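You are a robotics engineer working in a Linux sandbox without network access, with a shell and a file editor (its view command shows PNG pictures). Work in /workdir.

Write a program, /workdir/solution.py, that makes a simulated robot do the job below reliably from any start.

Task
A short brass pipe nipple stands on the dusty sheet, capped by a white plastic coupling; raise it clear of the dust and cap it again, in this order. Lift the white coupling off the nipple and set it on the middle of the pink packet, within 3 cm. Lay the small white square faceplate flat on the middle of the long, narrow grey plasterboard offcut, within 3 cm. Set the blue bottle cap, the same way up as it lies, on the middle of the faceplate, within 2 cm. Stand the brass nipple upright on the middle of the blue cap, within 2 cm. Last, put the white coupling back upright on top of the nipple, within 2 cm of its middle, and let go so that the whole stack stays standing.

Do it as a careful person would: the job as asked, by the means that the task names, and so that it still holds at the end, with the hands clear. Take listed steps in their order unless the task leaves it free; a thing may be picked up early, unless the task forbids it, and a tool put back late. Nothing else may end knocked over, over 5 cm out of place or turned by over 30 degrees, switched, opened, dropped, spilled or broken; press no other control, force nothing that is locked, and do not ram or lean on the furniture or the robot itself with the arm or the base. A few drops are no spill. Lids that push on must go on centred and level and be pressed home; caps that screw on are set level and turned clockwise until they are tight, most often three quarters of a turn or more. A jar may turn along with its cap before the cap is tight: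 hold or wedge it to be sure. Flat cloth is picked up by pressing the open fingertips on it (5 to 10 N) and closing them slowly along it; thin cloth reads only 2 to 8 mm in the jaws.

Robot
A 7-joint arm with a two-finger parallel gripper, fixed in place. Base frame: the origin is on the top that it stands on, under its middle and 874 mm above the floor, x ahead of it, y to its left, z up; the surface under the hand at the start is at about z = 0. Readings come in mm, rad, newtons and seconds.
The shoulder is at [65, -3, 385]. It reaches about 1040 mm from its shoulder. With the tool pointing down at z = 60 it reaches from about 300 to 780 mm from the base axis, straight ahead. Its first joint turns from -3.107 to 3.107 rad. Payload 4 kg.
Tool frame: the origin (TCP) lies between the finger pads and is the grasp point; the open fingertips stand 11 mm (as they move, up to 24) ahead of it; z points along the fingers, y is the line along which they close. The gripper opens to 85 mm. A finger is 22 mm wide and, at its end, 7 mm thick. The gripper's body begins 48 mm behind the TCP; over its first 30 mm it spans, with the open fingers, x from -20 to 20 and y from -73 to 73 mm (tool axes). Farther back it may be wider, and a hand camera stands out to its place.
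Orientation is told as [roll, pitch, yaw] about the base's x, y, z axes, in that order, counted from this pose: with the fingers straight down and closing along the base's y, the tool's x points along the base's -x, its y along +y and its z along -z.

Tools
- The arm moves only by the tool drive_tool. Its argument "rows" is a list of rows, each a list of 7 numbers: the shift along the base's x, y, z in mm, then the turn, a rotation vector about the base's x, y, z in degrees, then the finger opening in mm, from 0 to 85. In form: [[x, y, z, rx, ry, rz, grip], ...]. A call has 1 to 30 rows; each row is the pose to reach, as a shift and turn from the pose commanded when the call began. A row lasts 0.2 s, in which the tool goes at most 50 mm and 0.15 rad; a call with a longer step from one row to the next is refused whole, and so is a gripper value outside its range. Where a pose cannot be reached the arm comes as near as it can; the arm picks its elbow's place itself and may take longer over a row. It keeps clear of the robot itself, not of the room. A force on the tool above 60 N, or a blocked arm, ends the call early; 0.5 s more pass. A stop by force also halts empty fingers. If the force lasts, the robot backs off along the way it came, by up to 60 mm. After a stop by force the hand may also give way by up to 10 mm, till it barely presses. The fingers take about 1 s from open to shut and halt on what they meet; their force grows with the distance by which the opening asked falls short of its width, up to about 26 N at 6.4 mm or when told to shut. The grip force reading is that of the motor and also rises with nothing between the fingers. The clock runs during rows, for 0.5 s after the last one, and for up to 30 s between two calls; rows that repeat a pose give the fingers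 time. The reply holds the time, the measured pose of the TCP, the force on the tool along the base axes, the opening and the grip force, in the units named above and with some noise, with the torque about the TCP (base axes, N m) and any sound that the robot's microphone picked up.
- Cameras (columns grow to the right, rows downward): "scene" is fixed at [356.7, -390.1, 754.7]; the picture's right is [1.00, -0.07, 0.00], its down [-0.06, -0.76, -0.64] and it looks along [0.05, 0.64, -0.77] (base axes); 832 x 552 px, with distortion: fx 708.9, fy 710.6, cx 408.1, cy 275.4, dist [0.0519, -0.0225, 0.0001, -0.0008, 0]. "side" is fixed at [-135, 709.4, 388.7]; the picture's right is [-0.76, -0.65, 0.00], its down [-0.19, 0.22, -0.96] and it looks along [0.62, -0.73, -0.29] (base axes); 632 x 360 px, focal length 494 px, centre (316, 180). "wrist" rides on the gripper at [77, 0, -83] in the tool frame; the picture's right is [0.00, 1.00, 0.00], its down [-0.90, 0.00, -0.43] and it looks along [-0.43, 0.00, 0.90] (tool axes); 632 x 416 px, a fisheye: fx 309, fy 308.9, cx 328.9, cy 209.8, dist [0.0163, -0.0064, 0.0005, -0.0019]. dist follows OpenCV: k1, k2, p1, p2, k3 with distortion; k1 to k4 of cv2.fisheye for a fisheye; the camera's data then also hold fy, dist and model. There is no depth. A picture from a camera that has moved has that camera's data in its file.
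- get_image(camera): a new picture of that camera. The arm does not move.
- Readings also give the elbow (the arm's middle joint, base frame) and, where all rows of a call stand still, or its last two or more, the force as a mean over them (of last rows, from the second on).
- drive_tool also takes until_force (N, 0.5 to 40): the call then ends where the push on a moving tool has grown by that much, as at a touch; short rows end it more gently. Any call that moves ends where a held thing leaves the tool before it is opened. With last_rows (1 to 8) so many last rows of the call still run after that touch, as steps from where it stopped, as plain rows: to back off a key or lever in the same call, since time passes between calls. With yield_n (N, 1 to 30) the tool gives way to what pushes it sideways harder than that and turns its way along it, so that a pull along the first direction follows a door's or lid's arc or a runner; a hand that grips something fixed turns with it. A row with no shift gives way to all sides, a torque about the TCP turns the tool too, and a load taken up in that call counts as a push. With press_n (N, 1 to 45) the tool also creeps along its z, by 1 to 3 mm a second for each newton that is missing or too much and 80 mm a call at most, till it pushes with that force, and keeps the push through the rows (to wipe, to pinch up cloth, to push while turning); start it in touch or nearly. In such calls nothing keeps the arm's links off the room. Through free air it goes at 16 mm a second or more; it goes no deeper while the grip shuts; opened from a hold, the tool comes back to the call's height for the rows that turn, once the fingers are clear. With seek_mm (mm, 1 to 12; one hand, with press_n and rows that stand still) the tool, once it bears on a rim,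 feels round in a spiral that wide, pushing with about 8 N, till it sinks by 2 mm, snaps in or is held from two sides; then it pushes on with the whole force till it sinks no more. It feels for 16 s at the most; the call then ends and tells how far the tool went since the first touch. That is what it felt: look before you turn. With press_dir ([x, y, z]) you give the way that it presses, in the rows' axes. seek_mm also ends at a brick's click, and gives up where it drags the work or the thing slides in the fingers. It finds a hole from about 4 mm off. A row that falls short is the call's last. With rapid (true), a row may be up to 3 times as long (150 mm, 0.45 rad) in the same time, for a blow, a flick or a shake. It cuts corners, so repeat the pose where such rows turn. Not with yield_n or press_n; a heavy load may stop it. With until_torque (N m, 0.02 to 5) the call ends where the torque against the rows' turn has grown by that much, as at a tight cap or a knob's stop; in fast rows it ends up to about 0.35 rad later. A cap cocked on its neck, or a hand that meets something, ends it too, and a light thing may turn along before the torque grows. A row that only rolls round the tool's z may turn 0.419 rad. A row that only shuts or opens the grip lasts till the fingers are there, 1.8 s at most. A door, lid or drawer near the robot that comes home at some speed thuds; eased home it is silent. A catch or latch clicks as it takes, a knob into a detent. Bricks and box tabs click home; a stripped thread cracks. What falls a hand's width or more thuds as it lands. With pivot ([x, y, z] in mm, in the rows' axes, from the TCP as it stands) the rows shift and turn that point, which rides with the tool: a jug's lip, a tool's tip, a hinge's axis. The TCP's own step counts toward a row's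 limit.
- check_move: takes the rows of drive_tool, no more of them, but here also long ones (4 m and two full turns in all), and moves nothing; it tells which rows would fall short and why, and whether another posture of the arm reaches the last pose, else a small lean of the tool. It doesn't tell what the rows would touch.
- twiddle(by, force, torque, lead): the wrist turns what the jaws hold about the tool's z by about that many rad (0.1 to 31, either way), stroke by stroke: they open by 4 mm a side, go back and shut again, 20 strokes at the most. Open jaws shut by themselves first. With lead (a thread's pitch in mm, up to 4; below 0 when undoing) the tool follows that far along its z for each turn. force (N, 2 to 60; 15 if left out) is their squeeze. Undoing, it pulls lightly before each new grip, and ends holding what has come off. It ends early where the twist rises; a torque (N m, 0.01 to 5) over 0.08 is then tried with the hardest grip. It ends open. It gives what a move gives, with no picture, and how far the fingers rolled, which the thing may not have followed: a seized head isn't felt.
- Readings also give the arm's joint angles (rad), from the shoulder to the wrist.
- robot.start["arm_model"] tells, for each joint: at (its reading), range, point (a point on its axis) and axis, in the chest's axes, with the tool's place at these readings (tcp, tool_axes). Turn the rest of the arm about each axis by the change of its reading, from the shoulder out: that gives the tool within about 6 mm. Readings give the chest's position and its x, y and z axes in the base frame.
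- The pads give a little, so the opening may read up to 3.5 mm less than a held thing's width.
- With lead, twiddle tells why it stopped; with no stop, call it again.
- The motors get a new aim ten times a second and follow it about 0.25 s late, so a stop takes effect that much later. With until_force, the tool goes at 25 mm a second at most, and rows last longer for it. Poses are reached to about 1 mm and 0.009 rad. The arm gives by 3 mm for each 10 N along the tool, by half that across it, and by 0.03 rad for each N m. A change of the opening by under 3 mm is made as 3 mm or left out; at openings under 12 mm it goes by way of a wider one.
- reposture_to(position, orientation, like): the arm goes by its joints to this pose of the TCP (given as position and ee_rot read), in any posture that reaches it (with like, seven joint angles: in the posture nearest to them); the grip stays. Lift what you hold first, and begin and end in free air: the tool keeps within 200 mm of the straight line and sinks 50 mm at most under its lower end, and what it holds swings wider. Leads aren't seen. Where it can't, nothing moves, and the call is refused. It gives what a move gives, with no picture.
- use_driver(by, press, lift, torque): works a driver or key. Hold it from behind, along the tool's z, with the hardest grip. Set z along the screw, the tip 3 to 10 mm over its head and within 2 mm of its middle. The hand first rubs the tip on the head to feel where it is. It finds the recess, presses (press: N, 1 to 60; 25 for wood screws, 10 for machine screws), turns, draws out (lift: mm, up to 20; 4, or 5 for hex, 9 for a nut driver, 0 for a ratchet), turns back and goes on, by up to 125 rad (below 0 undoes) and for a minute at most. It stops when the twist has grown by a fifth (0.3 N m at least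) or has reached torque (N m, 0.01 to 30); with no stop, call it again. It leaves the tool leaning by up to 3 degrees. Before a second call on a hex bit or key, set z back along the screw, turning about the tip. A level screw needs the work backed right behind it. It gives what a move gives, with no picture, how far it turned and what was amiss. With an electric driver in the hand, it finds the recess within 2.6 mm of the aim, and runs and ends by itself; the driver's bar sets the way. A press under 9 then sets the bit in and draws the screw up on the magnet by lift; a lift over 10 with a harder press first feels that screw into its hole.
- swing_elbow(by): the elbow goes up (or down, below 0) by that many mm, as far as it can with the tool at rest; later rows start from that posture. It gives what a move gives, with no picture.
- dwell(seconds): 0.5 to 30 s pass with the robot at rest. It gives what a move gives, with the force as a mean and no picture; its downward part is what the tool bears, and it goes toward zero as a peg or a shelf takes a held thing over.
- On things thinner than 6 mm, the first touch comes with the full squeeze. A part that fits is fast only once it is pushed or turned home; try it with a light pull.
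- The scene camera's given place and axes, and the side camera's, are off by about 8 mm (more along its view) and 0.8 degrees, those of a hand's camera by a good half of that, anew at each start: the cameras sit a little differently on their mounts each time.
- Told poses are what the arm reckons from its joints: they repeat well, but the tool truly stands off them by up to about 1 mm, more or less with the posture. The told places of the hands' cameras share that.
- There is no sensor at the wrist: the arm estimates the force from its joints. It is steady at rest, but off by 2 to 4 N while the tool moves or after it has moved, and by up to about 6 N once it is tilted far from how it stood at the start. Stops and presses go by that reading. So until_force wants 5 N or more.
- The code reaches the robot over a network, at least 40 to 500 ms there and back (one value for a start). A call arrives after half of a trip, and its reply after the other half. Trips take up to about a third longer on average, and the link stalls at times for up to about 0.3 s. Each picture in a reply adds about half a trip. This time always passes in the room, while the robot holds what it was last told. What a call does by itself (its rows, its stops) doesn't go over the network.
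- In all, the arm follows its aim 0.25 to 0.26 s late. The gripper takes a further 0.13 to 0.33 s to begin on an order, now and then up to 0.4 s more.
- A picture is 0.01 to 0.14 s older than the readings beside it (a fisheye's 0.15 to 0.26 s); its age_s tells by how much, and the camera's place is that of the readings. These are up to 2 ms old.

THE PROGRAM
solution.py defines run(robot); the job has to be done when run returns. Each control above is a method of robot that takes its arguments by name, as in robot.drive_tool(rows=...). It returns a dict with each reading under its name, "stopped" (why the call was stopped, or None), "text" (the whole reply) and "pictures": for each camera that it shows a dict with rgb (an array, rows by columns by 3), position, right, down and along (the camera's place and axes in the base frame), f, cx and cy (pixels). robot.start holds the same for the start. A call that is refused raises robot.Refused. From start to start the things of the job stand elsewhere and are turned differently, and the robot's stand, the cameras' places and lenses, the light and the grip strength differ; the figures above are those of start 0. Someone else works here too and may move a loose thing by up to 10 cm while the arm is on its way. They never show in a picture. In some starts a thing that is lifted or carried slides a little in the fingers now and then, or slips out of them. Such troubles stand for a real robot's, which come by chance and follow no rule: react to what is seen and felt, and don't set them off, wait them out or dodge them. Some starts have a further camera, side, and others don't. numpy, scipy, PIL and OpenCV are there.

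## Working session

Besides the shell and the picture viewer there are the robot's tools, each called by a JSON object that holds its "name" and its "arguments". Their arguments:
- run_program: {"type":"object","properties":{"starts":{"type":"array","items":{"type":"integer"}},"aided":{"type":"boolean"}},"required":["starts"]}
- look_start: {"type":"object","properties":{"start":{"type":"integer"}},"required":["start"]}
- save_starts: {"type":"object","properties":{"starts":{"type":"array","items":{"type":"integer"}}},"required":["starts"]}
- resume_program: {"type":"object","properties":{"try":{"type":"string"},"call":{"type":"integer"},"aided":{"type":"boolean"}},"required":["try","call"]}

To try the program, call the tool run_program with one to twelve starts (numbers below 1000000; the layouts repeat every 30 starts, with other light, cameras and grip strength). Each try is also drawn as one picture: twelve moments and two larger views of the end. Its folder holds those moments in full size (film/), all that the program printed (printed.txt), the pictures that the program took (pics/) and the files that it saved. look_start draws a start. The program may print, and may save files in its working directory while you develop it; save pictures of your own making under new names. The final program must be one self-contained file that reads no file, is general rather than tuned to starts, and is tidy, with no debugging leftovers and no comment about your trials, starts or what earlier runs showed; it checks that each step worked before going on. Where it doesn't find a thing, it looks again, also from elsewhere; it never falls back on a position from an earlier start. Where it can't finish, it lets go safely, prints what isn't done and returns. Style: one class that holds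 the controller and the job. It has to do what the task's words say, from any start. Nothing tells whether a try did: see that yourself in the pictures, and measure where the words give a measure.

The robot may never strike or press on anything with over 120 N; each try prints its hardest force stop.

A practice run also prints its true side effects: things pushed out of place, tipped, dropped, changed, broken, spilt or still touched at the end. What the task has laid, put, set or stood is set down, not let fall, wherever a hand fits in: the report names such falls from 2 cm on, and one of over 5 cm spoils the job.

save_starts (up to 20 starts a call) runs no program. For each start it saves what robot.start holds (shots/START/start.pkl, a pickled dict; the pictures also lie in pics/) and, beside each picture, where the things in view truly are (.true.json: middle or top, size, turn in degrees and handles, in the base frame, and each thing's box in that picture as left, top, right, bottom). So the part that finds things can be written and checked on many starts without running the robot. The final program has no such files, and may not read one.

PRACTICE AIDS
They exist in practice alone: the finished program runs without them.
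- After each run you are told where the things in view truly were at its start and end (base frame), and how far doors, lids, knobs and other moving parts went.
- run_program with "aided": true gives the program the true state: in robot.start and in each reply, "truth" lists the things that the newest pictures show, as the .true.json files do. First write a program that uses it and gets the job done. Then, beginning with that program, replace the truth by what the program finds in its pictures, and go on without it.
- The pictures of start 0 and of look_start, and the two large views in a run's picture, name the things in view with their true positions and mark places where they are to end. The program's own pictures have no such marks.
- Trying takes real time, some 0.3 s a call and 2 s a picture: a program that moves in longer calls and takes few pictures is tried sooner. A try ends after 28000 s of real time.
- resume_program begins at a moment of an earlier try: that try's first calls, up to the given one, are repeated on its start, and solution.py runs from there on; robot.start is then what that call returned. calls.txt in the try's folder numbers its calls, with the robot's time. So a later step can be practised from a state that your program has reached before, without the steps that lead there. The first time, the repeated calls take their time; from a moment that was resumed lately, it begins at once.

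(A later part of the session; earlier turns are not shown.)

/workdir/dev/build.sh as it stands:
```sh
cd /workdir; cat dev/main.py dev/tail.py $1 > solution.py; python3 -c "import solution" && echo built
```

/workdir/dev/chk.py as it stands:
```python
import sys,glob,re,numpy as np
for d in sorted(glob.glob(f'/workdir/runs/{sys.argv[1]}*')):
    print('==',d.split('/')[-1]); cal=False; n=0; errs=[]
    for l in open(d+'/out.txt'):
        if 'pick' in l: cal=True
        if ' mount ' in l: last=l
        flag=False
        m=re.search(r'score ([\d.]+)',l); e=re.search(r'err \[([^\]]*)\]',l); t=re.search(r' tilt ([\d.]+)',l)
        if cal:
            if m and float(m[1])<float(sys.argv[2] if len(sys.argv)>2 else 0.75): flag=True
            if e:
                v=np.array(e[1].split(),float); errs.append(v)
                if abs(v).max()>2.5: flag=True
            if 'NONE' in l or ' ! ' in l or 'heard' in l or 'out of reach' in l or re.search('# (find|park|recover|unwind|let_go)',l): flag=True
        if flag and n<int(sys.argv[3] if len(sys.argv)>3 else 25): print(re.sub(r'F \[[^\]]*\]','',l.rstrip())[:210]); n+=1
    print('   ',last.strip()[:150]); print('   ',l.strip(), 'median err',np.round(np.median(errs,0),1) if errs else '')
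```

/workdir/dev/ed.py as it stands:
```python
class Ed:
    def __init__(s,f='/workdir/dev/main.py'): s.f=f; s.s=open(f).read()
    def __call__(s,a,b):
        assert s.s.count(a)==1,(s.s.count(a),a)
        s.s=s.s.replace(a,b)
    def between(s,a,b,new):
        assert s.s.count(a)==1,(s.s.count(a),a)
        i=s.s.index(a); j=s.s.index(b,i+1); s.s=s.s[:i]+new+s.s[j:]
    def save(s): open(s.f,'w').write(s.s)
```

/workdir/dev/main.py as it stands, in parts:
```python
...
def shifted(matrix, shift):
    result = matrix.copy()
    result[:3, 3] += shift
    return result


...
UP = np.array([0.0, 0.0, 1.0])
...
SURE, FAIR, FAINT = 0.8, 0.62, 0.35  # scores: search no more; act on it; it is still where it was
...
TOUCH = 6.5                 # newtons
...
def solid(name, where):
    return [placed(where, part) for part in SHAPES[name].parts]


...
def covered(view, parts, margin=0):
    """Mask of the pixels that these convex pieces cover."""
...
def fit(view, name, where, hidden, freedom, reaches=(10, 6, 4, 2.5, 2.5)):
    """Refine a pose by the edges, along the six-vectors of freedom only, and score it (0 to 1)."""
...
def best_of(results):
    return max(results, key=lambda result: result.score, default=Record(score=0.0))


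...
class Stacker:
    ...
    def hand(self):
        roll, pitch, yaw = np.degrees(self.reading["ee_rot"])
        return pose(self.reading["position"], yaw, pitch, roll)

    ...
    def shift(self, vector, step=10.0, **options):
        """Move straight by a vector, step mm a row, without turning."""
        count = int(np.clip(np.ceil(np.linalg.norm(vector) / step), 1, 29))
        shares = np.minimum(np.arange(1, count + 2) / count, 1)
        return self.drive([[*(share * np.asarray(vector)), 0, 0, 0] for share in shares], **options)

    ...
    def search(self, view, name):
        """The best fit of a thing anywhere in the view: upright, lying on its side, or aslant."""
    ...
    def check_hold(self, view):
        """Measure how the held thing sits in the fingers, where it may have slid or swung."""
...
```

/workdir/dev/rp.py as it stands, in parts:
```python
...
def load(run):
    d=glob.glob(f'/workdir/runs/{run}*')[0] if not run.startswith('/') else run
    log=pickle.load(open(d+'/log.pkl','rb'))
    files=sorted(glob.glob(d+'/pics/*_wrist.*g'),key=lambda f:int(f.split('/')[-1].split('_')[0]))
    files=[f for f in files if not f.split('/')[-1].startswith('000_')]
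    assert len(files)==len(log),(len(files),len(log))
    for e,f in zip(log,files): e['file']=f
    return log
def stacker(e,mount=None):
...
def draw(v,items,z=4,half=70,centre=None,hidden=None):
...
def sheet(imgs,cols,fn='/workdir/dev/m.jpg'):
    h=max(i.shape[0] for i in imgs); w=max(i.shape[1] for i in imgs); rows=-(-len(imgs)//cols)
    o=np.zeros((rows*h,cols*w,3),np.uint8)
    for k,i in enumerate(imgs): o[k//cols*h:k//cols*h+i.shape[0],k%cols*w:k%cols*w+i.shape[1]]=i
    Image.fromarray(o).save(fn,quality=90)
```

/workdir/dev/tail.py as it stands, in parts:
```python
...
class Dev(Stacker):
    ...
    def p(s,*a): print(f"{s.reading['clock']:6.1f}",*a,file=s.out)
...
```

```bash
cd /workdir && awk '$1>=50 && $1<=120' runs/011_start121/out.txt | cut -c1-170 | head -40; cd dev; cat > t10.py <<'E'
from rp import *
ims=[]
for run,ns in (('011_start121',(10,11,13)),('011_start124',(10,11,13)),('011_start114',(13,18))):
    L=load(run)
    for n in ns:
        s,v=stacker(L[n]); before=v.hand@s.in_hand
        r0=M.fit(v,s.held,before,v.blind,M.SLIDE,())
        s.check_hold(v); w=v.hand@s.in_hand
        r=M.fit(v,s.held,w,v.blind,M.SLIDE,())
        inside=(M.covered(v,M.solid(s.held,w))>0)&(v.blind==0)
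        print(run,n,L[n]['in_hand'][:3,3].round(2),s.in_hand[:3,3].round(2),round(r0.score,2),round(r.score,2),'col',v.colours['pale'][inside].mean().round(2))
        ims.append(draw(v,[(s.held,w)],z=3,half=80 if s.held=='coupling' else 80))
sheet(ims,4)
E
python3 t10.py
```

```text
  51.5   drive 3 [0.0 0.0 0.0 0.0 0.0 0.0] -> [749.7 219.5 53.0] [0.0 3.8 -164.7] F [-1.1 0.9 -0.4] op 32.1 q [-0.38 0.59 0.41 1.15 -0.17] 
  53.9   drive 9 [0.0 0.0 31.0 0.0 0.0 0.0] -> [749.9 219.9 84.3] [0.0 3.9 -164.7] F [-1.5 1.2 -0.8] op 32.1 q [-0.38 0.59 0.41 1.20 -0.17] 
  53.9  look 10
  53.9    hold 10 coupling [-0.49 -0.22 -8.61] tilt 3.8 score 0.87 
  53.9 # place packet 15
  53.9 # approach packet
  57.0   drive 12 [-172.3 -69.4 -33.1 -0.0 0.0 32.8] -> [577.6 150.1 51.6] [0.0 4.0 -132.2] F [-0.9 1.8 0.5] op 32.1 q [-0.45 1.57 0.63 0.61 0.08] 
  60.4   drive 14 [64.9 -180.1 16.0 -0.2 0.1 35.1] -> [642.2 -29.4 66.8] [-0.2 3.9 -97.0] F [-1.7 0.6 -0.8] op 32.1 q [-0.70 1.31 0.74 0.93 1.05] 
  60.4  look 11
  60.4    hold 11 coupling [2.43 -0.17 -13.78] tilt 3.8 score 0.60 
  60.4    spot 11 packet [642.5 -28.1 10.0] yaw 82.9 tilt 0 score 0.91 vis 0.56  0.0s
  62.5   drive 6 [0.6 2.8 -1.9 -0.1 -0.2 -0.1] -> [642.2 -27.3 64.7] [0.2 3.5 -97.0] F [-1.2 0.8 0.2] op 32.1 q [-0.69 1.32 0.75 0.91 1.03] 
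  62.5  look 12
  62.5    hold 12 coupling [2.42 -0.19 -13.78] tilt 3.8 score 0.60 
  62.5    spot 12 packet [642.4 -28.4 10.0] yaw 83.0 tilt 0 score 0.90 vis 0.55  0.0s
  64.5   drive 6 [0.6 0.7 -7.8 0.3 0.1 -0.1] -> [643.2 -26.5 57.4] [-0.2 3.9 -97.0] F [-0.9 0.7 -0.9] op 32.1 q [-0.69 1.31 0.75 0.91 1.04] 
  64.5 # lower 4
  67.7   drive 13 [-0.0 -0.0 -12.0 0.0 0.0 0.0] -> [643.8 -26.5 47.9] [-0.2 3.8 -97.0] F [-1.2 0.9 4.4] op 32.1 q [-0.68 1.30 0.75 0.90 1.04] 
  67.7  look 13
  67.7    hold 13 coupling [0.09 -0.28 -9.07] tilt 3.8 score 0.81 
  67.7 ! lower False
  69.4   drive 5 [0.0 0.0 12.2 0.0 0.0 0.0] -> [643.6 -26.7 57.7] [-0.1 3.9 -97.0] F [-0.8 1.4 0.5] op 32.1 q [-0.69 1.30 0.74 0.91 1.04] 
  69.4 # approach packet
  70.5   drive 3 [0.0 0.0 10.4 0.0 0.0 0.0] -> [643.0 -26.7 67.6] [-0.2 3.9 -97.1] F [0.1 2.6 -0.5] op 32.1 q [-0.70 1.31 0.73 0.92 1.05] 
  72.3   drive 6 [-0.4 -2.3 0.5 -0.1 -0.2 0.2] -> [643.0 -29.1 68.4] [-0.2 3.9 -97.0] F [-2.0 1.5 -0.8] op 32.1 q [-0.70 1.31 0.73 0.93 1.05] 
  72.3  look 14
  72.3    hold 14 coupling [2.43 -0.19 -13.75] tilt 3.8 score 0.60 
  72.3    spot 14 packet [642.8 -28.4 10.0] yaw 83.2 tilt 0 score 0.91 vis 0.56  0.0s
  74.4   drive 6 [0.2 2.2 -3.5 -0.1 -0.2 0.0] -> [643.0 -26.7 64.9] [0.2 3.5 -97.0] F [-1.1 1.0 -0.8] op 32.1 q [-0.69 1.32 0.74 0.91 1.04] 
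  74.4  look 15
  74.4    hold 15 coupling [2.52 -0.20 -13.94] tilt 3.8 score 0.61 
  74.4    spot 15 packet [642.5 -28.3 10.0] yaw 83.0 tilt 0 score 0.91 vis 0.55  0.0s
  76.5   drive 6 [0.2 -0.1 -7.8 0.3 0.1 0.1] -> [642.9 -26.4 57.0] [-0.1 3.9 -97.0] F [-0.7 1.5 -0.2] op 32.1 q [-0.71 1.31 0.77 0.91 1.03] 
  76.5 # lower 4
  79.6   drive 13 [-0.0 -0.0 -12.0 0.0 0.0 0.0] -> [643.6 -26.6 47.9] [-0.1 3.8 -97.0] F [-2.2 0.3 4.8] op 32.1 q [-0.70 1.30 0.77 0.90 1.03] 
  79.6  look 16
  79.6    hold 16 coupling [0.09 -0.28 -9.07] tilt 3.8 score 0.81 
  79.6 ! lower False
  81.3   drive 5 [0.0 0.0 12.2 0.0 0.0 0.0] -> [643.4 -26.2 57.6] [-0.1 3.9 -97.0] F [-1.4 0.2 -1.2] op 32.1 q [-0.71 1.31 0.76 0.92 1.03] 
  81.3 # approach packet
011_start121 10 [-0.21  0.   -9.03] [-0.49 -0.22 -8.61] 0.83 0.87 col 0.63
011_start121 11 [-0.49 -0.22 -8.61] [  2.43  -0.17 -13.78] 0.54 0.6 col 0.78
011_start121 13 [  2.42  -0.19 -13.78] [ 0.09 -0.28 -9.07] 0.53 0.81 col 0.8
011_start124 10 [-0.39  0.   -9.75] [-0.36  0.13 -9.68] 0.88 0.9 col 0.62
011_start124 11 [-0.36  0.13 -9.68] [-0.23  0.17 -9.82] 0.61 0.61 col 0.71
011_start124 13 [-0.3   0.15 -9.74] [  0.51   0.03 -10.38] 0.57 0.62 col 0.72
011_start114 13 [-0.23  1.2  -9.21] [ 0.26  1.13 -9.62] 0.68 0.71 col 0.59
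011_start114 18 [ 0.98  0.   -7.9 ] [ 0.45  1.1  -8.37] 0.17 0.71 col 1.0
```

View /workdir/dev/m.jpg

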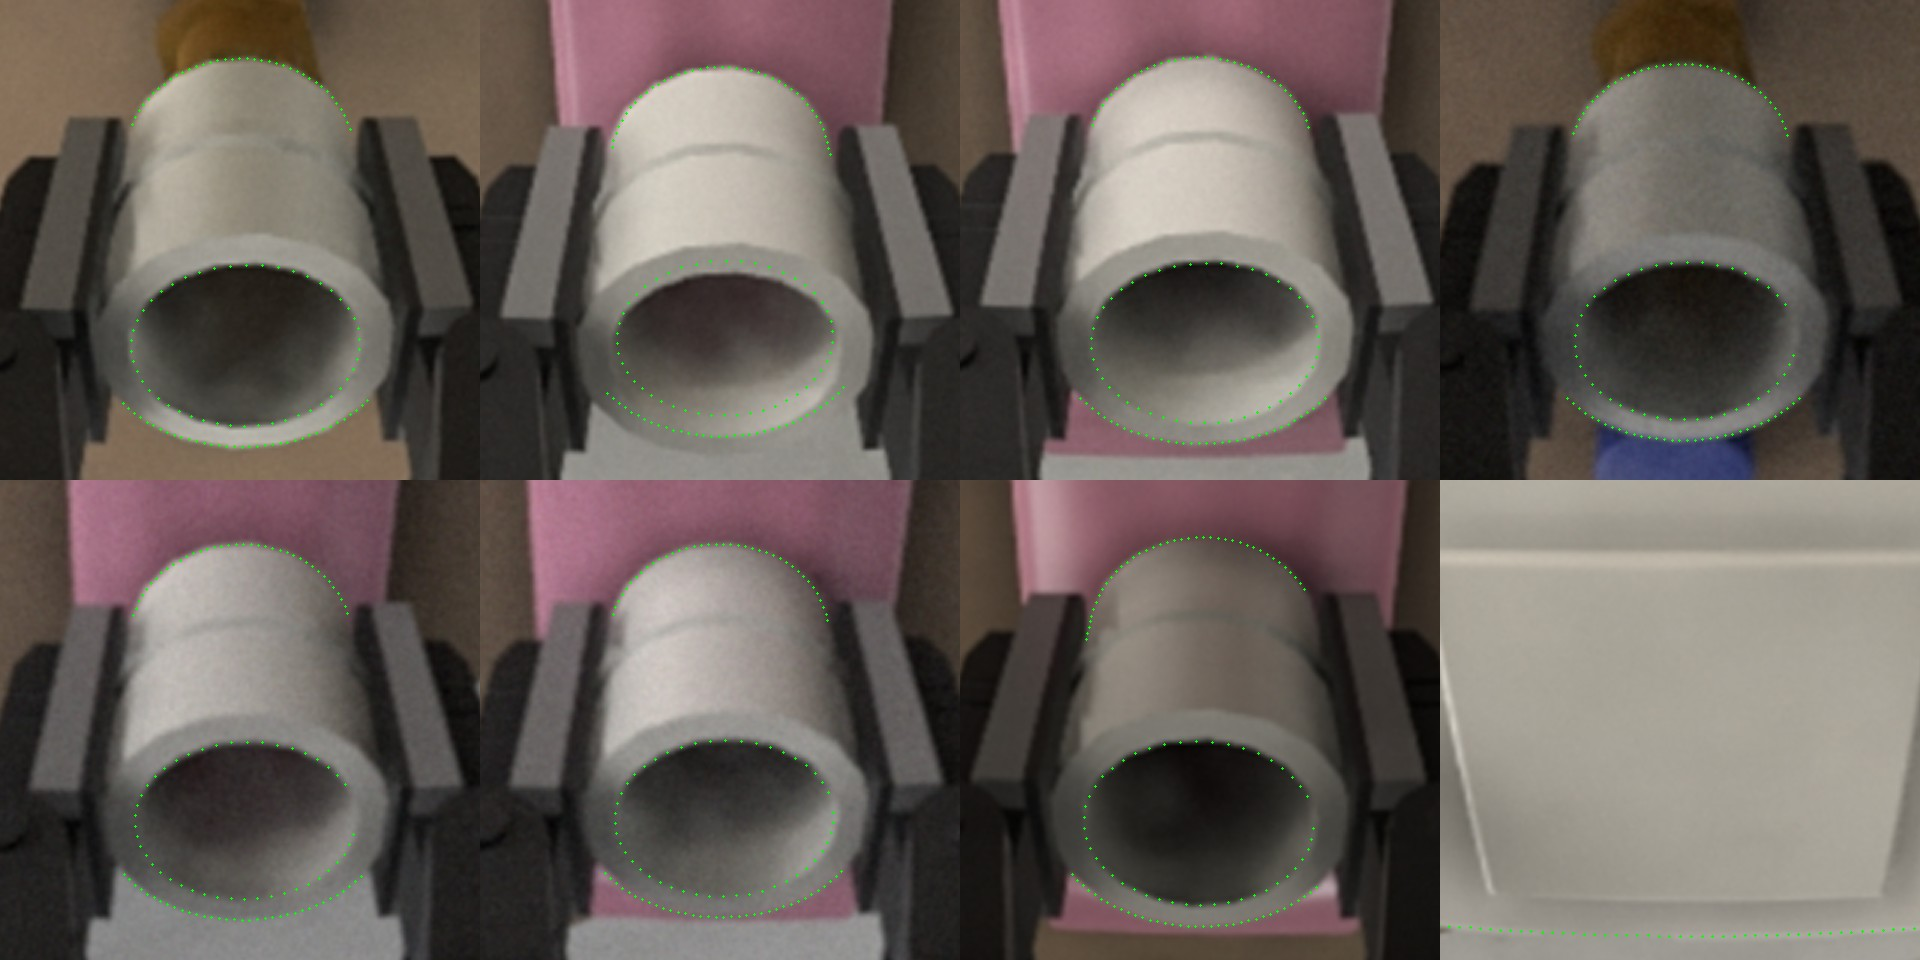

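```bash
cd /workdir/dev && python3 - <<'E'
from ed import Ed
e=Ed()
e('''        best = fit(view, name, where, view.blind, sliding)
        if best.score < SURE:
            slid = best_of(fit(view, name, shifted(where, -drop * UP), view.blind, sliding)
                           for drop in (4, 8, 12, 17, 22))
            if slid.score > max(best.score + 0.1, FAIR):
                best = slid
''','''        best = fit(view, name, where, view.blind, sliding, (4, 2.5, 2.5))
        if best.score < 0.9:
            slid = best_of(fit(view, name, shifted(where, -drop * UP), view.blind, sliding)
                           for drop in (0, 4, 8, 12, 17, 22))
            if slid.score > best.score + 0.1:
                best = slid
''')
e('self.shift(-(min(distance, 24) + 8) * UP, 1, until_force=TOUCH)','self.shift(-(min(distance, 24) + 14) * UP, 1, until_force=TOUCH)')
e.save()
E
cat > t11.py <<'E'
"""replay holds, chaining in_hand; compare with logged"""
from rp import *
import re
from multiprocessing import Pool
def one(d):
    L=load(d); out=[]; prev=None
    for l in open(d+'/out.txt'):
        if '# pick' in l: prev=None
        m=re.search(r'hold (\d+) (\w+) \[([^\]]*)\] tilt ([\d.]+) score ([\d.]+)',l)
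        if not m: continue
        n=int(m[1]); s,v=stacker(L[n])
        if prev is not None: s.in_hand=prev
        try: s.check_hold(v)
        except RuntimeError: print(d,n,'LOST')
        prev=s.in_hand; w=v.hand@s.in_hand; sc=M.fit(v,m[2],w,v.blind,M.SLIDE,()).score
        old=np.array(m[3].split(),float); t=L[n]['truth'].get(m[2])
        out.append((d.split('/')[-1],n,m[2],float(m[5]),sc,old,s.in_hand[:3,3],w[:3,3]-t['centre'] if t else None))
    return out
if __name__=='__main__':
    runs=sorted(sum([glob.glob(f'/workdir/runs/{p}*') for p in sys.argv[1].split(',')],[]))
    with Pool(2) as p: R=sum(p.map(one,runs,1),[])
    print(len(R))
    for r in R:
        if abs(r[5]-r[6]).max()>0.4 or r[4]<0.62 or r[4]<r[3]-0.04: print(*r[:3],f'old {r[3]:.2f} new {r[4]:.2f}',r[5],r[6].round(2),r[7].round(1) if r[7] is not None else '')
E
time timeout 570 python3 t11.py 008,010,011
```

```text
654
008_start14 35 nipple old 0.98 new 0.89 [  0.82   0.3  -11.64] [  0.45   0.25 -10.96] [-0.6 -0.  -0.5]
010_start10 49 coupling old 0.45 new 0.45 [-0.28  0.06 -7.83] [-0.23  0.08 -7.86] [1.3 0.3 0.5]
010_start13 29 cap old 0.96 new 0.91 [ -1.41   0.18 -15.33] [ -1.6    0.18 -15.17] [ 1.1 -0.  -0.2]
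010_start15 29 cap old 0.93 new 0.86 [ -1.18  -0.13 -15.13] [ -1.36  -0.13 -14.98] [ 1.1  0.3 -0.2]
010_start23 29 cap old 0.96 new 0.91 [ -0.68   0.03 -15.02] [ -0.85   0.03 -14.86] [0.6 0.4 0.1]
011_start116 29 cap old 0.90 new 0.85 [-4.900e-01  1.000e-02 -1.456e+01] [ -0.61   0.03 -14.45] 
011_start121 11 coupling old 0.60 new 0.55 [  2.43  -0.17 -13.78] [-0.05 -0.29 -9.25] 
011_start121 12 coupling old 0.60 new 0.54 [  2.42  -0.19 -13.78] [-0.1  -0.32 -9.19] 
011_start121 14 coupling old 0.60 new 0.54 [  2.43  -0.19 -13.75] [-0.03 -0.29 -9.27] 
011_start121 15 coupling old 0.61 new 0.55 [  2.52  -0.2  -13.94] [-0.11 -0.32 -9.16] 
011_start121 17 coupling old 0.60 new 0.55 [  2.42  -0.19 -13.76] [-0.1  -0.32 -9.17] 
011_start121 18 coupling old 0.60 new 0.56 [  2.51  -0.19 -13.93] [-0.11 -0.32 -9.15] 
011_start121 20 coupling old 0.60 new 0.55 [  2.42  -0.2  -13.77] [-0.1  -0.32 -9.17] 
011_start121 21 coupling old 0.60 new 0.57 [  2.45  -0.2  -13.81] [-0.1  -0.31 -9.16] 
011_start121 23 coupling old 0.60 new 0.56 [  2.45  -0.18 -13.8 ] [-0.09 -0.3  -9.19] 
011_start121 24 coupling old 0.60 new 0.56 [  2.44  -0.17 -13.78] [-0.12 -0.31 -9.14] 
011_start124 11 coupling old 0.61 new 0.61 [-0.23  0.17 -9.82] [-0.24  0.17 -9.82] 
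011_start124 29 cap old 0.95 new 0.90 [ -0.33   0.06 -15.54] [ -0.54   0.06 -15.37] 
real	0m20.036s
user	0m38.197s
sys	0m0.661s
```

```bash
cd /workdir && cat > dev/slides.py <<'E'
import sys,glob,re,numpy as np
for d in sorted(sum([glob.glob(f'/workdir/runs/{p}*') for p in sys.argv[1].split(',')],[])):
    prev=None
    for l in open(d+'/out.txt'):
        if '# pick' in l: prev=None
        m=re.search(r'hold (\d+) (\w+) \[([^\]]*)\] tilt ([\d.]+) score ([\d.]+)',l)
        if not m: continue
        v=np.array(m[3].split(),float)
        if prev is not None and abs(v-prev).max()>1.5: print(d.split('/')[-1],m[1],m[2],prev,v,m[4],m[5])
        prev=v
E
python3 dev/slides.py 008,009,010,011; awk '$1>=84 && $1<=112' runs/011_start118/out.txt | cut -c1-170; sh dev/build.sh
```

```text
008_start0 27 cap [  0.53   0.22 -16.  ] [  1.     0.19 -13.45] 0.4 0.99
008_start14 35 nipple [ 0.7   0.41 -8.1 ] [  0.82   0.3  -11.64] 0.1 0.98
008_start6 19 faceplate [-0.11  0.34 -8.09] [ -0.35   0.32 -10.13] 0.0 0.92
009_start0 47 nipple [ 0.32  0.04 -7.84] [  0.67   0.07 -14.93] 4.2 0.97
009_start8 28 faceplate [ 1.24  0.45 -9.81] [  1.35   0.22 -12.71] 0.3 0.97
009_start9 19 faceplate [-0.05 -0.22 -7.57] [ -0.11  -0.2  -11.42] 0.1 0.97
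009_start9 49 coupling [-0.74 -0.2  -7.77] [-1.03 -0.19 -4.49] 0.1 0.87
010_start18 35 nipple [ 0.32  0.06 -7.32] [ 0.27 -0.01 -9.78] 0.3 0.97
010_start18 43 coupling [-0.41 -0.04 -7.61] [-0.43  0.02 -5.53] 0.1 0.82
010_start22 35 nipple [-0.57  0.38 -6.9 ] [ -0.42   0.28 -11.91] 0.2 0.94
010_start23 35 nipple [ 0.49  0.07 -8.55] [  0.61   0.08 -10.77] 4.0 0.99
010_start7 29 cap [ -0.12  -0.1  -15.99] [ -1.73   0.12 -14.65] 0.3 0.89
010_start8 36 cap [  0.17  -0.1  -15.95] [  1.73  -0.1  -16.51] 0.2 0.99
010_start8 53 coupling [-0.28 -0.02 -8.4 ] [-0.59 -0.07 -5.53] 0.0 0.86
011_start114 19 faceplate [ 0.45  1.1  -8.37] [  0.59   1.11 -12.42] 0.0 0.96
011_start116 35 nipple [ 0.27  0.12 -8.23] [  0.38   0.12 -11.44] 4.0 0.97
011_start118 40 nipple [-0.07 -0.23 -7.84] [ -0.12  -0.23 -10.88] 0.1 0.98
011_start121 11 coupling [-0.49 -0.22 -8.61] [  2.43  -0.17 -13.78] 3.8 0.60
011_start121 13 coupling [  2.42  -0.19 -13.78] [ 0.09 -0.28 -9.07] 3.8 0.81
011_start121 14 coupling [ 0.09 -0.28 -9.07] [  2.43  -0.19 -13.75] 3.8 0.60
011_start121 16 coupling [  2.52  -0.2  -13.94] [ 0.09 -0.28 -9.07] 3.8 0.81
011_start121 17 coupling [ 0.09 -0.28 -9.07] [  2.42  -0.19 -13.76] 3.8 0.60
011_start121 19 coupling [  2.51  -0.19 -13.93] [ 0.16 -0.33 -9.12] 3.8 0.80
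011_start121 20 coupling [ 0.16 -0.33 -9.12] [  2.42  -0.2  -13.77] 3.8 0.60
011_start121 22 coupling [  2.45  -0.2  -13.81] [ 0.09 -0.29 -9.08] 3.8 0.81
011_start121 23 coupling [ 0.09 -0.29 -9.08] [  2.45  -0.18 -13.8 ] 3.8 0.60
011_start121 25 coupling [  2.44  -0.17 -13.78] [ 0.12 -0.3  -9.09] 3.8 0.82
011_start124 35 nipple [ 1.41  0.15 -8.83] [  1.57   0.12 -10.92] 4.1 0.96
011_start125 35 nipple [ 0.28 -0.11 -8.14] [  0.25   0.   -11.82] 3.8 0.97
  84.6   drive 2 [0.4 0.4 -0.4 0.0 0.0 0.0] -> [414.8 -31.1 25.0] [0.1 0.0 -160.6] F [-1.5 0.7 1.7] op 85.1 q [-0.07 2.15 0.58 0.10 -0.14] 
  87.3   drive 10 [-0.0 -0.0 -16.8 0.0 0.0 0.0] -> [414.8 -30.8 10.8] [0.0 0.0 -160.6] F [1.0 0.6 3.4] op 85.1 q [-0.04 2.15 0.58 0.07 -0.15] stopped in row 10: the force
  88.3   drive 2 [0.0 0.0 0.9 0.0 0.0 0.0] -> [414.9 -30.7 11.9] [0.1 0.0 -160.6] F [0.6 0.3 3.2] op 85.1 q [-0.04 2.15 0.58 0.07 -0.15] 
  88.3  look 17
  88.3    spot 17 faceplate [414.5 -31.2 4.5] yaw 19.4 tilt 0 score 0.86 vis 0.85  0.0s
  90.4   drive 3 [0.0 0.0 0.0 0.0 0.0 0.0] -> [414.7 -30.3 12.5] [0.0 0.0 -160.6] F [0.2 0.1 5.4] op 81.9 q [-0.05 2.15 0.58 0.07 -0.15] 
  92.2   drive 5 [0.0 0.0 16.0 0.0 0.0 0.0] -> [414.7 -30.7 27.7] [0.0 0.1 -160.6] F [-0.8 2.3 -0.6] op 72.3 q [-0.08 2.16 0.58 0.11 -0.14] stopped in row 5: the held thi
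  92.2 ! pick RuntimeError('the faceplate slipped out of the fingers')
  92.2 # recover 1
  94.0   drive 6 [0.0 0.0 50.0 0.0 0.0 0.0] -> [414.8 -30.8 77.8] [0.0 0.1 -160.6] F [0.7 0.4 -1.0] op 73.3 q [-0.20 2.16 0.55 0.26 -0.10] 
  94.0 # review
  95.7   drive 5 [0.0 0.0 97.2 0.0 0.0 0.0] -> [414.5 -30.5 175.0] [0.0 0.1 -160.6] F [0.4 -0.4 -2.1] op 73.3 q [-0.41 2.12 0.39 0.56 0.04] 
  98.2   drive 9 [0.2 -0.2 0.0 -0.0 0.1 -24.3] -> [415.0 -30.9 174.9] [-0.1 0.0 175.1] F [-1.0 0.9 -0.5] op 73.3 q [-0.29 2.12 0.27 0.55 -0.27] 
  98.2  look 18
  98.2    spot 18 offcut [338.9 100.6 6.2] yaw 22.9 tilt 0 score 0.99 vis 0.80  0.0s
  98.2 # find faceplate
 100.2   drive 6 [-0.7 0.1 0.0 -0.1 0.0 -0.1] -> [415.0 -30.8 174.8] [-0.1 0.0 175.1] F [-1.0 0.9 -0.5] op 73.3 q [-0.29 2.12 0.27 0.55 -0.27] 
 100.2  look 19
 100.2    spot 19 faceplate [414.2 -30.8 4.5] yaw 19.5 tilt 0 score 1.00 vis 1.00  0.1s
 100.2 # pick faceplate
 100.2 # reach_for faceplate
 102.2   drive 3 [0.0 0.0 0.0 0.0 0.0 0.0] -> [414.3 -30.7 174.3] [-0.2 0.0 175.1] F [-1.3 1.1 -0.1] op 85.1 q [-0.29 2.12 0.27 0.55 -0.27] 
 104.7   drive 9 [-0.1 -0.1 0.0 -0.2 -0.0 24.4] -> [414.1 -31.0 174.5] [0.4 -0.3 -160.7] F [1.2 1.6 1.6] op 85.1 q [-0.40 2.11 0.39 0.57 0.04] 
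 104.7  look 20
 104.7    spot 20 faceplate [414.0 -30.5 4.5] yaw 19.3 tilt 0 score 1.00 vis 1.00  0.0s
 106.7   drive 6 [-0.1 0.5 0.0 0.5 -0.2 0.0] -> [414.1 -30.5 174.5] [-0.2 0.2 -160.8] F [-0.7 1.1 -1.1] op 85.1 q [-0.41 2.12 0.38 0.56 0.05] 
 109.2   drive 9 [-0.1 -0.0 -149.3 -0.2 0.1 0.1] -> [413.9 -30.7 25.4] [0.1 0.0 -160.2] F [-1.6 0.8 1.9] op 85.1 q [-0.07 2.16 0.58 0.10 -0.13] 
 109.2  look 21
 109.2    spot 21 faceplate [413.9 -31.0 4.5] yaw 19.4 tilt 0 score 0.96 vis 1.00  0.0s
 112.0   drive 10 [-0.0 -0.0 -17.2 0.0 0.0 0.0] -> [414.2 -30.5 10.7] [0.0 0.0 -160.2] F [-0.6 0.1 5.9] op 85.1 q [-0.04 2.15 0.58 0.06 -0.14] 
 112.0  look 22
 112.0    spot 22 faceplate [414.1 -31.1 4.5] yaw 19.4 tilt 0 score 0.83 vis 0.85  0.0s
built
```

{"name": "run_program", "arguments": {"starts": [126,127,128,129,130,131,132,133,134,135,136,137], "aided": false}}

```text
start 126: the program ran to its end; ended at 202 s after 131 calls; force stops 0; side effects: none; picture: runs/012_start126/film.png
truly, at the start (base frame, mm): white pipe coupling middle [750.0, 220.0, 44.0], turned 180.0 degrees; wall plug packet middle [511.0, 12.0, 10.0], turned 162.0 degrees; blank faceplate middle [395.0, 117.0, 5.0], turned 102.0 degrees; plasterboard offcut middle [480.0, 220.0, 6.0], turned 180.0 degrees; bottle cap middle [604.0, 143.0, 9.0], turned 145.0 degrees; brass nipple middle [750.0, 220.0, 20.0], turned 180.0 degrees; plaster flake middle [240.0, 19.0, 3.0], turned -113.0 degrees
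truly, at the end (base frame, mm): white pipe coupling middle [482.0, 220.0, 84.0], turned -89.0 degrees; wall plug packet middle [511.0, 12.0, 10.0], turned 162.0 degrees; blank faceplate middle [481.0, 220.0, 17.0], turned 90.0 degrees; plasterboard offcut middle [480.0, 220.0, 6.0], turned 180.0 degrees; bottle cap middle [482.0, 220.0, 30.0], turned 159.0 degrees; brass nipple middle [482.0, 220.0, 59.0], turned -149.0 degrees; red-tipped batten middle [400.0, 412.0, 29.0], turned -159.0 degrees; plaster flake middle [240.0, 19.0, 3.0], turned -113.0 degrees; plaster flake middle [160.0, 120.0, 3.0], turned -71.0 degrees
truly, parts that move: moisture meter switch turns from 0 (shut) to 90 (open) degrees: 0 at the start, 0 to 0 on the way, 0 at the end
Done: the stack stands, with the coupling back on the nipple.

start 127: the program ran to its end; ended at 221 s after 136 calls; force stops 0; side effects: none; picture: runs/012_start127/film.png
truly, at the start (base frame, mm): white pipe coupling middle [750.0, 220.0, 44.0], turned 180.0 degrees; wall plug packet middle [649.0, -29.0, 10.0], turned -95.0 degrees; blank faceplate middle [427.0, -19.0, 5.0], turned 171.0 degrees; plasterboard offcut middle [480.0, 220.0, 6.0], turned 180.0 degrees; bottle cap middle [567.0, 127.0, 9.0], turned -57.0 degrees; brass nipple middle [750.0, 220.0, 20.0], turned 180.0 degrees; red-tipped batten middle [400.0, 413.0, 29.0], turned -159.0 degrees; black pipe socket middle [123.0, 545.0, 29.0], turned 180.0 degrees; black waste pipe middle [423.0, 698.0, 36.0], turned -180.0 degrees
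truly, at the end (base frame, mm): white pipe coupling middle [480.0, 221.0, 84.0], turned -164.0 degrees; wall plug packet middle [649.0, -29.0, 10.0], turned -95.0 degrees; blank faceplate middle [480.0, 220.0, 17.0], turned 180.0 degrees; plasterboard offcut middle [480.0, 220.0, 6.0], turned 180.0 degrees; bottle cap middle [480.0, 220.0, 30.0], turned -43.0 degrees; brass nipple middle [481.0, 221.0, 59.0], turned -150.0 degrees; red-tipped batten middle [400.0, 413.0, 29.0], turned -159.0 degrees; plaster flake middle [240.0, 19.0, 3.0], turned -113.0 degrees; plaster flake middle [160.0, 120.0, 3.0], turned -71.0 degrees
Done: the stack stands, with the coupling back on the nipple.

start 128: the program ran to its end; ended at 228 s after 130 calls; force stops 0; side effects: none; picture: runs/012_start128/film.png
truly, at the start (base frame, mm): white pipe coupling middle [750.0, 220.0, 44.0], turned 180.0 degrees; wall plug packet middle [618.0, 4.0, 10.0], turned 47.0 degrees; blank faceplate middle [433.0, -30.0, 5.0], turned 169.0 degrees; plasterboard offcut middle [395.0, 83.0, 6.0], turned -3.0 degrees; bottle cap middle [554.0, 186.0, 9.0], turned -134.0 degrees; brass nipple middle [750.0, 220.0, 20.0], turned 180.0 degrees; red-tipped batten middle [400.0, 412.0, 29.0], turned -159.0 degrees; plaster flake middle [240.0, 19.0, 3.0], turned -113.0 degrees
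truly, at the end (base frame, mm): white pipe coupling middle [396.0, 82.0, 84.0], turned 130.0 degrees; wall plug packet middle [618.0, 4.0, 10.0], turned 47.0 degrees; blank faceplate middle [395.0, 83.0, 17.0], turned 177.0 degrees; plasterboard offcut middle [395.0, 83.0, 6.0], turned -3.0 degrees; bottle cap middle [395.0, 83.0, 30.0], turned -139.0 degrees; brass nipple middle [396.0, 83.0, 59.0], turned -167.0 degrees; plaster flake middle [240.0, 19.0, 3.0], turned -113.0 degrees; plaster flake middle [160.0, 120.0, 3.0], turned -71.0 degrees; red-tipped batten middle [400.0, 412.0, 29.0], turned -159.0 degrees
truly, parts that move: drywall screw gun clutch ring turns from 0 (shut) to 360 (open) degrees: 0 at the start, 0 to 0 on the way, 0 at the end
Done: the stack stands, with the coupling back on the nipple.

start 129: the program ran to its end; ended at 240 s after 132 calls; force stops 0; side effects: none; picture: runs/012_start129/film.png
truly, at the start (base frame, mm): white pipe coupling middle [750.0, 220.0, 44.0], turned 180.0 degrees; wall plug packet middle [575.0, -38.0, 10.0], turned -152.0 degrees; blank faceplate middle [399.0, -52.0, 5.0], turned 9.0 degrees; plasterboard offcut middle [474.0, 153.0, 6.0], turned 174.0 degrees; bottle cap middle [638.0, 134.0, 9.0], turned -122.0 degrees; brass nipple middle [750.0, 220.0, 20.0], turned 180.0 degrees; plaster flake middle [240.0, 19.0, 3.0], turned -113.0 degrees
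truly, at the end (base frame, mm): white pipe coupling middle [475.0, 154.0, 84.0], turned 130.0 degrees; wall plug packet middle [575.0, -38.0, 10.0], turned -152.0 degrees; blank faceplate middle [474.0, 153.0, 17.0], turned 84.0 degrees; plasterboard offcut middle [474.0, 153.0, 6.0], turned 174.0 degrees; bottle cap middle [475.0, 154.0, 30.0], turned -88.0 degrees; brass nipple middle [475.0, 154.0, 59.0], turned -156.0 degrees; red-tipped batten middle [400.0, 412.0, 29.0], turned -159.0 degrees; plaster flake middle [240.0, 19.0, 3.0], turned -113.0 degrees; plaster flake middle [160.0, 120.0, 3.0], turned -71.0 degrees
truly, parts that move: moisture meter switch turns from 0 (shut) to 90 (open) degrees: 0 at the start, 0 to 0 on the way, 0 at the end
Done: the stack stands, with the coupling back on the nipple.

start 130: the program ran to its end; ended at 260 s after 139 calls; force stops 0; side effects: none; picture: runs/012_start130/film.png
truly, at the start (base frame, mm): white pipe coupling middle [750.0, 220.0, 44.0], turned 180.0 degrees; wall plug packet middle [601.0, 12.0, 10.0], turned -145.0 degrees; blank faceplate middle [418.0, -44.0, 5.0], turned -4.0 degrees; plasterboard offcut middle [356.0, 101.0, 6.0], turned -45.0 degrees; bottle cap middle [669.0, 168.0, 9.0], turned 107.0 degrees; brass nipple middle [750.0, 220.0, 20.0], turned 180.0 degrees; plaster flake middle [240.0, 19.0, 3.0], turned -113.0 degrees
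truly, at the end (base frame, mm): white pipe coupling middle [357.0, 99.0, 84.0], turned 123.0 degrees; wall plug packet middle [601.0, 12.0, 10.0], turned -145.0 degrees; blank faceplate middle [356.0, 101.0, 17.0], turned 45.0 degrees; plasterboard offcut middle [356.0, 101.0, 6.0], turned -45.0 degrees; bottle cap middle [357.0, 100.0, 30.0], turned 125.0 degrees; brass nipple middle [357.0, 100.0, 59.0], turned 166.0 degrees; plaster flake middle [240.0, 19.0, 3.0], turned -113.0 degrees; plaster flake middle [160.0, 120.0, 3.0], turned -71.0 degrees; red-tipped batten middle [400.0, 412.0, 29.0], turned -159.0 degrees
Done: the stack stands, with the coupling back on the nipple.

start 131: the program ran to its end; ended at 203 s after 127 calls; force stops 0; side effects: none; picture: runs/012_start131/film.png
truly, at the start (base frame, mm): white pipe coupling middle [750.0, 220.0, 44.0], turned 180.0 degrees; wall plug packet middle [565.0, -37.0, 10.0], turned -167.0 degrees; blank faceplate middle [418.0, -2.0, 5.0], turned 55.0 degrees; plasterboard offcut middle [405.0, 157.0, 6.0], turned 174.0 degrees; bottle cap middle [722.0, 109.0, 9.0], turned 35.0 degrees; brass nipple middle [750.0, 220.0, 20.0], turned 180.0 degrees; red-tipped batten middle [400.0, 412.0, 29.0], turned -159.0 degrees; plaster flake middle [240.0, 19.0, 3.0], turned -113.0 degrees
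truly, at the end (base frame, mm): white pipe coupling middle [405.0, 155.0, 84.0], turned 114.0 degrees; wall plug packet middle [565.0, -37.0, 10.0], turned -167.0 degrees; blank faceplate middle [406.0, 157.0, 17.0], turned 84.0 degrees; plasterboard offcut middle [405.0, 157.0, 6.0], turned 174.0 degrees; bottle cap middle [406.0, 156.0, 30.0], turned 46.0 degrees; brass nipple middle [405.0, 156.0, 59.0], turned -157.0 degrees; plaster flake middle [240.0, 19.0, 3.0], turned -113.0 degrees; red-tipped batten middle [400.0, 412.0, 29.0], turned -159.0 degrees; plaster flake middle [160.0, 120.0, 3.0], turned -71.0 degrees
truly, parts that move: moisture meter switch turns from 0 (shut) to 90 (open) degrees: 0 at the start, 0 to 0 on the way, 0 at the end; drywall screw gun clutch ring turns from 0 (shut) to 360 (open) degrees: 0 at the start, 0 to 0 on the way, 0 at the end; far right hatch screw slides from 0 (shut) to 16 (open) mm: 0 at the start, 0 to 0 on the way, 0 at the end
Done: the stack stands, with the coupling back on the nipple.

start 132: the program ran to its end; ended at 237 s after 131 calls; force stops 0; side effects: none; picture: runs/012_start132/film.png
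truly, at the start (base frame, mm): white pipe coupling middle [750.0, 220.0, 44.0], turned 180.0 degrees; wall plug packet middle [430.0, 72.0, 10.0], turned 95.0 degrees; blank faceplate middle [594.0, 22.0, 5.0], turned -33.0 degrees; plasterboard offcut middle [480.0, 220.0, 6.0], turned 180.0 degrees; bottle cap middle [680.0, 185.0, 9.0], turned -164.0 degrees; brass nipple middle [750.0, 220.0, 20.0], turned 180.0 degrees; plaster flake middle [240.0, 19.0, 3.0], turned -113.0 degrees
truly, at the end (base frame, mm): white pipe coupling middle [482.0, 221.0, 84.0], turned -164.0 degrees; wall plug packet middle [430.0, 72.0, 10.0], turned 95.0 degrees; blank faceplate middle [481.0, 220.0, 17.0], turned 0.0 degrees; plasterboard offcut middle [480.0, 220.0, 6.0], turned 180.0 degrees; bottle cap middle [482.0, 221.0, 30.0], turned -148.0 degrees; brass nipple middle [482.0, 221.0, 59.0], turned -149.0 degrees; red-tipped batten middle [400.0, 412.0, 29.0], turned -159.0 degrees; plaster flake middle [240.0, 19.0, 3.0], turned -113.0 degrees; plaster flake middle [160.0, 120.0, 3.0], turned -71.0 degrees
truly, parts that move: moisture meter switch turns from 0 (shut) to 90 (open) degrees: 0 at the start, 0 to 0 on the way, 0 at the end
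Done: the stack stands, with the coupling back on the nipple.

start 133: the program ran to its end; ended at 234 s after 135 calls; force stops 0; side effects: none; picture: runs/012_start133/film.png
truly, at the start (base frame, mm): white pipe coupling middle [750.0, 220.0, 44.0], turned 180.0 degrees; wall plug packet middle [669.0, -31.0, 10.0], turned 58.0 degrees; blank faceplate middle [435.0, 10.0, 5.0], turned -13.0 degrees; plasterboard offcut middle [423.0, 154.0, 6.0], turned -157.0 degrees; bottle cap middle [680.0, 191.0, 9.0], turned -9.0 degrees; brass nipple middle [750.0, 220.0, 20.0], turned 180.0 degrees; plaster flake middle [240.0, 19.0, 3.0], turned -113.0 degrees; work gloves middle [903.0, 40.0, 13.0], turned 0.0 degrees
truly, at the end (base frame, mm): white pipe coupling middle [425.0, 155.0, 84.0], turned 158.0 degrees; wall plug packet middle [669.0, -31.0, 10.0], turned 58.0 degrees; blank faceplate middle [424.0, 154.0, 17.0], turned 23.0 degrees; plasterboard offcut middle [423.0, 154.0, 6.0], turned -157.0 degrees; bottle cap middle [425.0, 155.0, 30.0], turned -1.0 degrees; brass nipple middle [425.0, 155.0, 59.0], turned -157.0 degrees; plaster flake middle [240.0, 19.0, 3.0], turned -113.0 degrees; red-tipped batten middle [400.0, 412.0, 29.0], turned -159.0 degrees; plaster flake middle [160.0, 120.0, 3.0], turned -71.0 degrees
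Done: the stack stands, with the coupling back on the nipple.

start 134: the program ran to its end; ended at 234 s after 138 calls; force stops 0; side effects: none; picture: runs/012_start134/film.png
truly, at the start (base frame, mm): white pipe coupling middle [700.0, 220.0, 44.0], turned 180.0 degrees; wall plug packet middle [468.0, 87.0, 10.0], turned -96.0 degrees; blank faceplate middle [403.0, -42.0, 5.0], turned 81.0 degrees; plasterboard offcut middle [430.0, 220.0, 6.0], turned 180.0 degrees; bottle cap middle [630.0, 195.0, 9.0], turned -173.0 degrees; brass nipple middle [700.0, 220.0, 20.0], turned 180.0 degrees
truly, at the end (base frame, mm): white pipe coupling middle [432.0, 220.0, 84.0], turned -180.0 degrees; wall plug packet middle [468.0, 87.0, 10.0], turned -96.0 degrees; blank faceplate middle [432.0, 220.0, 17.0], turned -1.0 degrees; plasterboard offcut middle [430.0, 220.0, 6.0], turned 180.0 degrees; bottle cap middle [432.0, 220.0, 30.0], turned -178.0 degrees; brass nipple middle [432.0, 220.0, 59.0], turned -151.0 degrees; red-tipped batten middle [350.0, 412.0, 29.0], turned -159.0 degrees; plaster flake middle [190.0, 19.0, 3.0], turned -113.0 degrees; plaster flake middle [110.0, 120.0, 3.0], turned -71.0 degrees
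truly, parts that move: drywall screw gun clutch ring turns from 0 (shut) to 360 (open) degrees: 0 at the start, 0 to 0 on the way, 0 at the end; far right hatch screw slides from 0 (shut) to 16 (open) mm: 0 at the start, 0 to 0 on the way, 0 at the end
Done: the stack stands, with the coupling back on the nipple.

start 135: the program ran to its end; ended at 233 s after 126 calls; force stops 0; side effects: none; picture: runs/012_start135/film.png
truly, at the start (base frame, mm): white pipe coupling middle [750.0, 220.0, 44.0], turned 180.0 degrees; wall plug packet middle [625.0, 26.0, 10.0], turned 28.0 degrees; blank faceplate middle [411.0, -8.0, 5.0], turned 97.0 degrees; plasterboard offcut middle [480.0, 220.0, 6.0], turned 180.0 degrees; bottle cap middle [691.0, 151.0, 9.0], turned -51.0 degrees; brass nipple middle [750.0, 220.0, 20.0], turned 180.0 degrees; red-tipped batten middle [400.0, 412.0, 29.0], turned -159.0 degrees
truly, at the end (base frame, mm): white pipe coupling middle [481.0, 220.0, 84.0], turned 135.0 degrees; wall plug packet middle [625.0, 26.0, 10.0], turned 28.0 degrees; blank faceplate middle [481.0, 220.0, 17.0], turned 90.0 degrees; plasterboard offcut middle [480.0, 220.0, 6.0], turned 180.0 degrees; bottle cap middle [482.0, 220.0, 30.0], turned -37.0 degrees; brass nipple middle [482.0, 220.0, 59.0], turned -151.0 degrees; red-tipped batten middle [400.0, 412.0, 29.0], turned -159.0 degrees; plaster flake middle [240.0, 19.0, 3.0], turned -113.0 degrees; plaster flake middle [160.0, 120.0, 3.0], turned -71.0 degrees
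truly, parts that move: moisture meter switch turns from 0 (shut) to 90 (open) degrees: 0 at the start, 0 to 0 on the way, 0 at the end
Done: the stack stands, with the coupling back on the nipple.

start 136: the program ran to its end; ended at 283 s after 142 calls; force stops 0; side effects: none; picture: runs/012_start136/film.png
truly, at the start (base frame, mm): white pipe coupling middle [750.0, 220.0, 44.0], turned 180.0 degrees; wall plug packet middle [635.0, -34.0, 10.0], turned -58.0 degrees; blank faceplate middle [396.0, -61.0, 5.0], turned 91.0 degrees; plasterboard offcut middle [362.0, 123.0, 6.0], turned 107.0 degrees; bottle cap middle [665.0, 102.0, 9.0], turned -37.0 degrees; brass nipple middle [750.0, 220.0, 20.0], turned 180.0 degrees; red-tipped batten middle [400.0, 412.0, 29.0], turned -159.0 degrees
truly, at the end (base frame, mm): white pipe coupling middle [362.0, 127.0, 84.0], turned -155.0 degrees; wall plug packet middle [635.0, -34.0, 10.0], turned -58.0 degrees; blank faceplate middle [363.0, 124.0, 17.0], turned 107.0 degrees; plasterboard offcut middle [362.0, 123.0, 6.0], turned 107.0 degrees; bottle cap middle [363.0, 125.0, 30.0], turned -35.0 degrees; brass nipple middle [362.0, 126.0, 59.0], turned -164.0 degrees; plaster flake middle [240.0, 19.0, 3.0], turned -113.0 degrees; plaster flake middle [160.0, 120.0, 3.0], turned -71.0 degrees; red-tipped batten middle [400.0, 412.0, 29.0], turned -159.0 degrees
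Done: the stack stands, with the coupling back on the nipple.

start 137: the program ran to its end; ended at 244 s after 135 calls; force stops 0; side effects: none; picture: runs/012_start137/film.png
truly, at the start (base frame, mm): white pipe coupling middle [750.0, 220.0, 44.0], turned 180.0 degrees; wall plug packet middle [653.0, -10.0, 10.0], turned 25.0 degrees; blank faceplate middle [372.0, -66.0, 5.0], turned 61.0 degrees; plasterboard offcut middle [366.0, 124.0, 6.0], turned -43.0 degrees; bottle cap middle [529.0, 70.0, 9.0], turned -63.0 degrees; brass nipple middle [750.0, 220.0, 20.0], turned 180.0 degrees; red-tipped batten middle [400.0, 412.0, 29.0], turned -159.0 degrees; plaster flake middle [160.0, 120.0, 3.0], turned -71.0 degrees; plaster flake middle [240.0, 19.0, 3.0], turned -113.0 degrees; black pipe socket middle [124.0, 545.0, 29.0], turned 180.0 degrees
truly, at the end (base frame, mm): white pipe coupling middle [365.0, 125.0, 84.0], turned 123.0 degrees; wall plug packet middle [653.0, -10.0, 10.0], turned 25.0 degrees; blank faceplate middle [366.0, 124.0, 17.0], turned 137.0 degrees; plasterboard offcut middle [366.0, 124.0, 6.0], turned -43.0 degrees; bottle cap middle [366.0, 125.0, 30.0], turned -60.0 degrees; brass nipple middle [366.0, 125.0, 59.0], turned -163.0 degrees; plaster flake middle [240.0, 19.0, 3.0], turned -113.0 degrees; plaster flake middle [160.0, 120.0, 3.0], turned -71.0 degrees; red-tipped batten middle [400.0, 412.0, 29.0], turned -159.0 degrees
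Done: the stack stands, with the coupling back on the nipple.
```

```bash
cd /workdir && python3 dev/chk.py 012 0.7 14 | grep -v " mount " ; python3 dev/slides.py 012; grep -c "drive 2 " runs/012*/out.txt
```

```text
== 012_start126
    202.3 real 1044 cpu 8 median err 
== 012_start127
    220.3 real 1067 cpu 10 median err 
== 012_start128
    227.9 real 1097 cpu 9 median err 
== 012_start129
 125.1 ! reach_for False
    239.6 real 1210 cpu 8 median err 
== 012_start130
    259.1 real 1289 cpu 8 median err 
== 012_start131
    203.1 real 1068 cpu 8 median err 
== 012_start132
    236.6 real 1207 cpu 10 median err 
== 012_start133
  77.6 ! reach_for False
    234.0 real 1158 cpu 9 median err 
== 012_start134
 121.4    spot 23 cap NONE None 0.0s
 121.4 ! reach_for False
 122.8 # find cap
    233.9 real 1244 cpu 9 median err 
== 012_start135
    232.9 real 1143 cpu 8 median err 
== 012_start136
  95.6 ! reach_for False
    282.6 real 1438 cpu 9 median err 
== 012_start137
 183.2 # unwind
    243.5 real 1198 cpu 9 median err 
012_start131 35 nipple [ 0.05  0.43 -7.62] [  0.09   0.32 -12.66] 3.9 0.99
012_start136 29 cap [  0.3    0.15 -15.82] [  0.69   0.12 -10.88] 0.0 1.00
012_start136 37 nipple [ 0.78  0.14 -9.81] [  0.57   0.2  -11.96] 4.1 0.92
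012_start136 39 nipple [  0.79   0.19 -12.18] [  0.93   0.19 -14.04] 4.1 0.94
runs/012_start126/out.txt:6
runs/012_start127/out.txt:11
runs/012_start128/out.txt:5
runs/012_start129/out.txt:4
runs/012_start130/out.txt:13
runs/012_start131/out.txt:3
runs/012_start132/out.txt:7
runs/012_start133/out.txt:8
runs/012_start134/out.txt:9
runs/012_start135/out.txt:3
runs/012_start136/out.txt:8
runs/012_start137/out.txt:8
```

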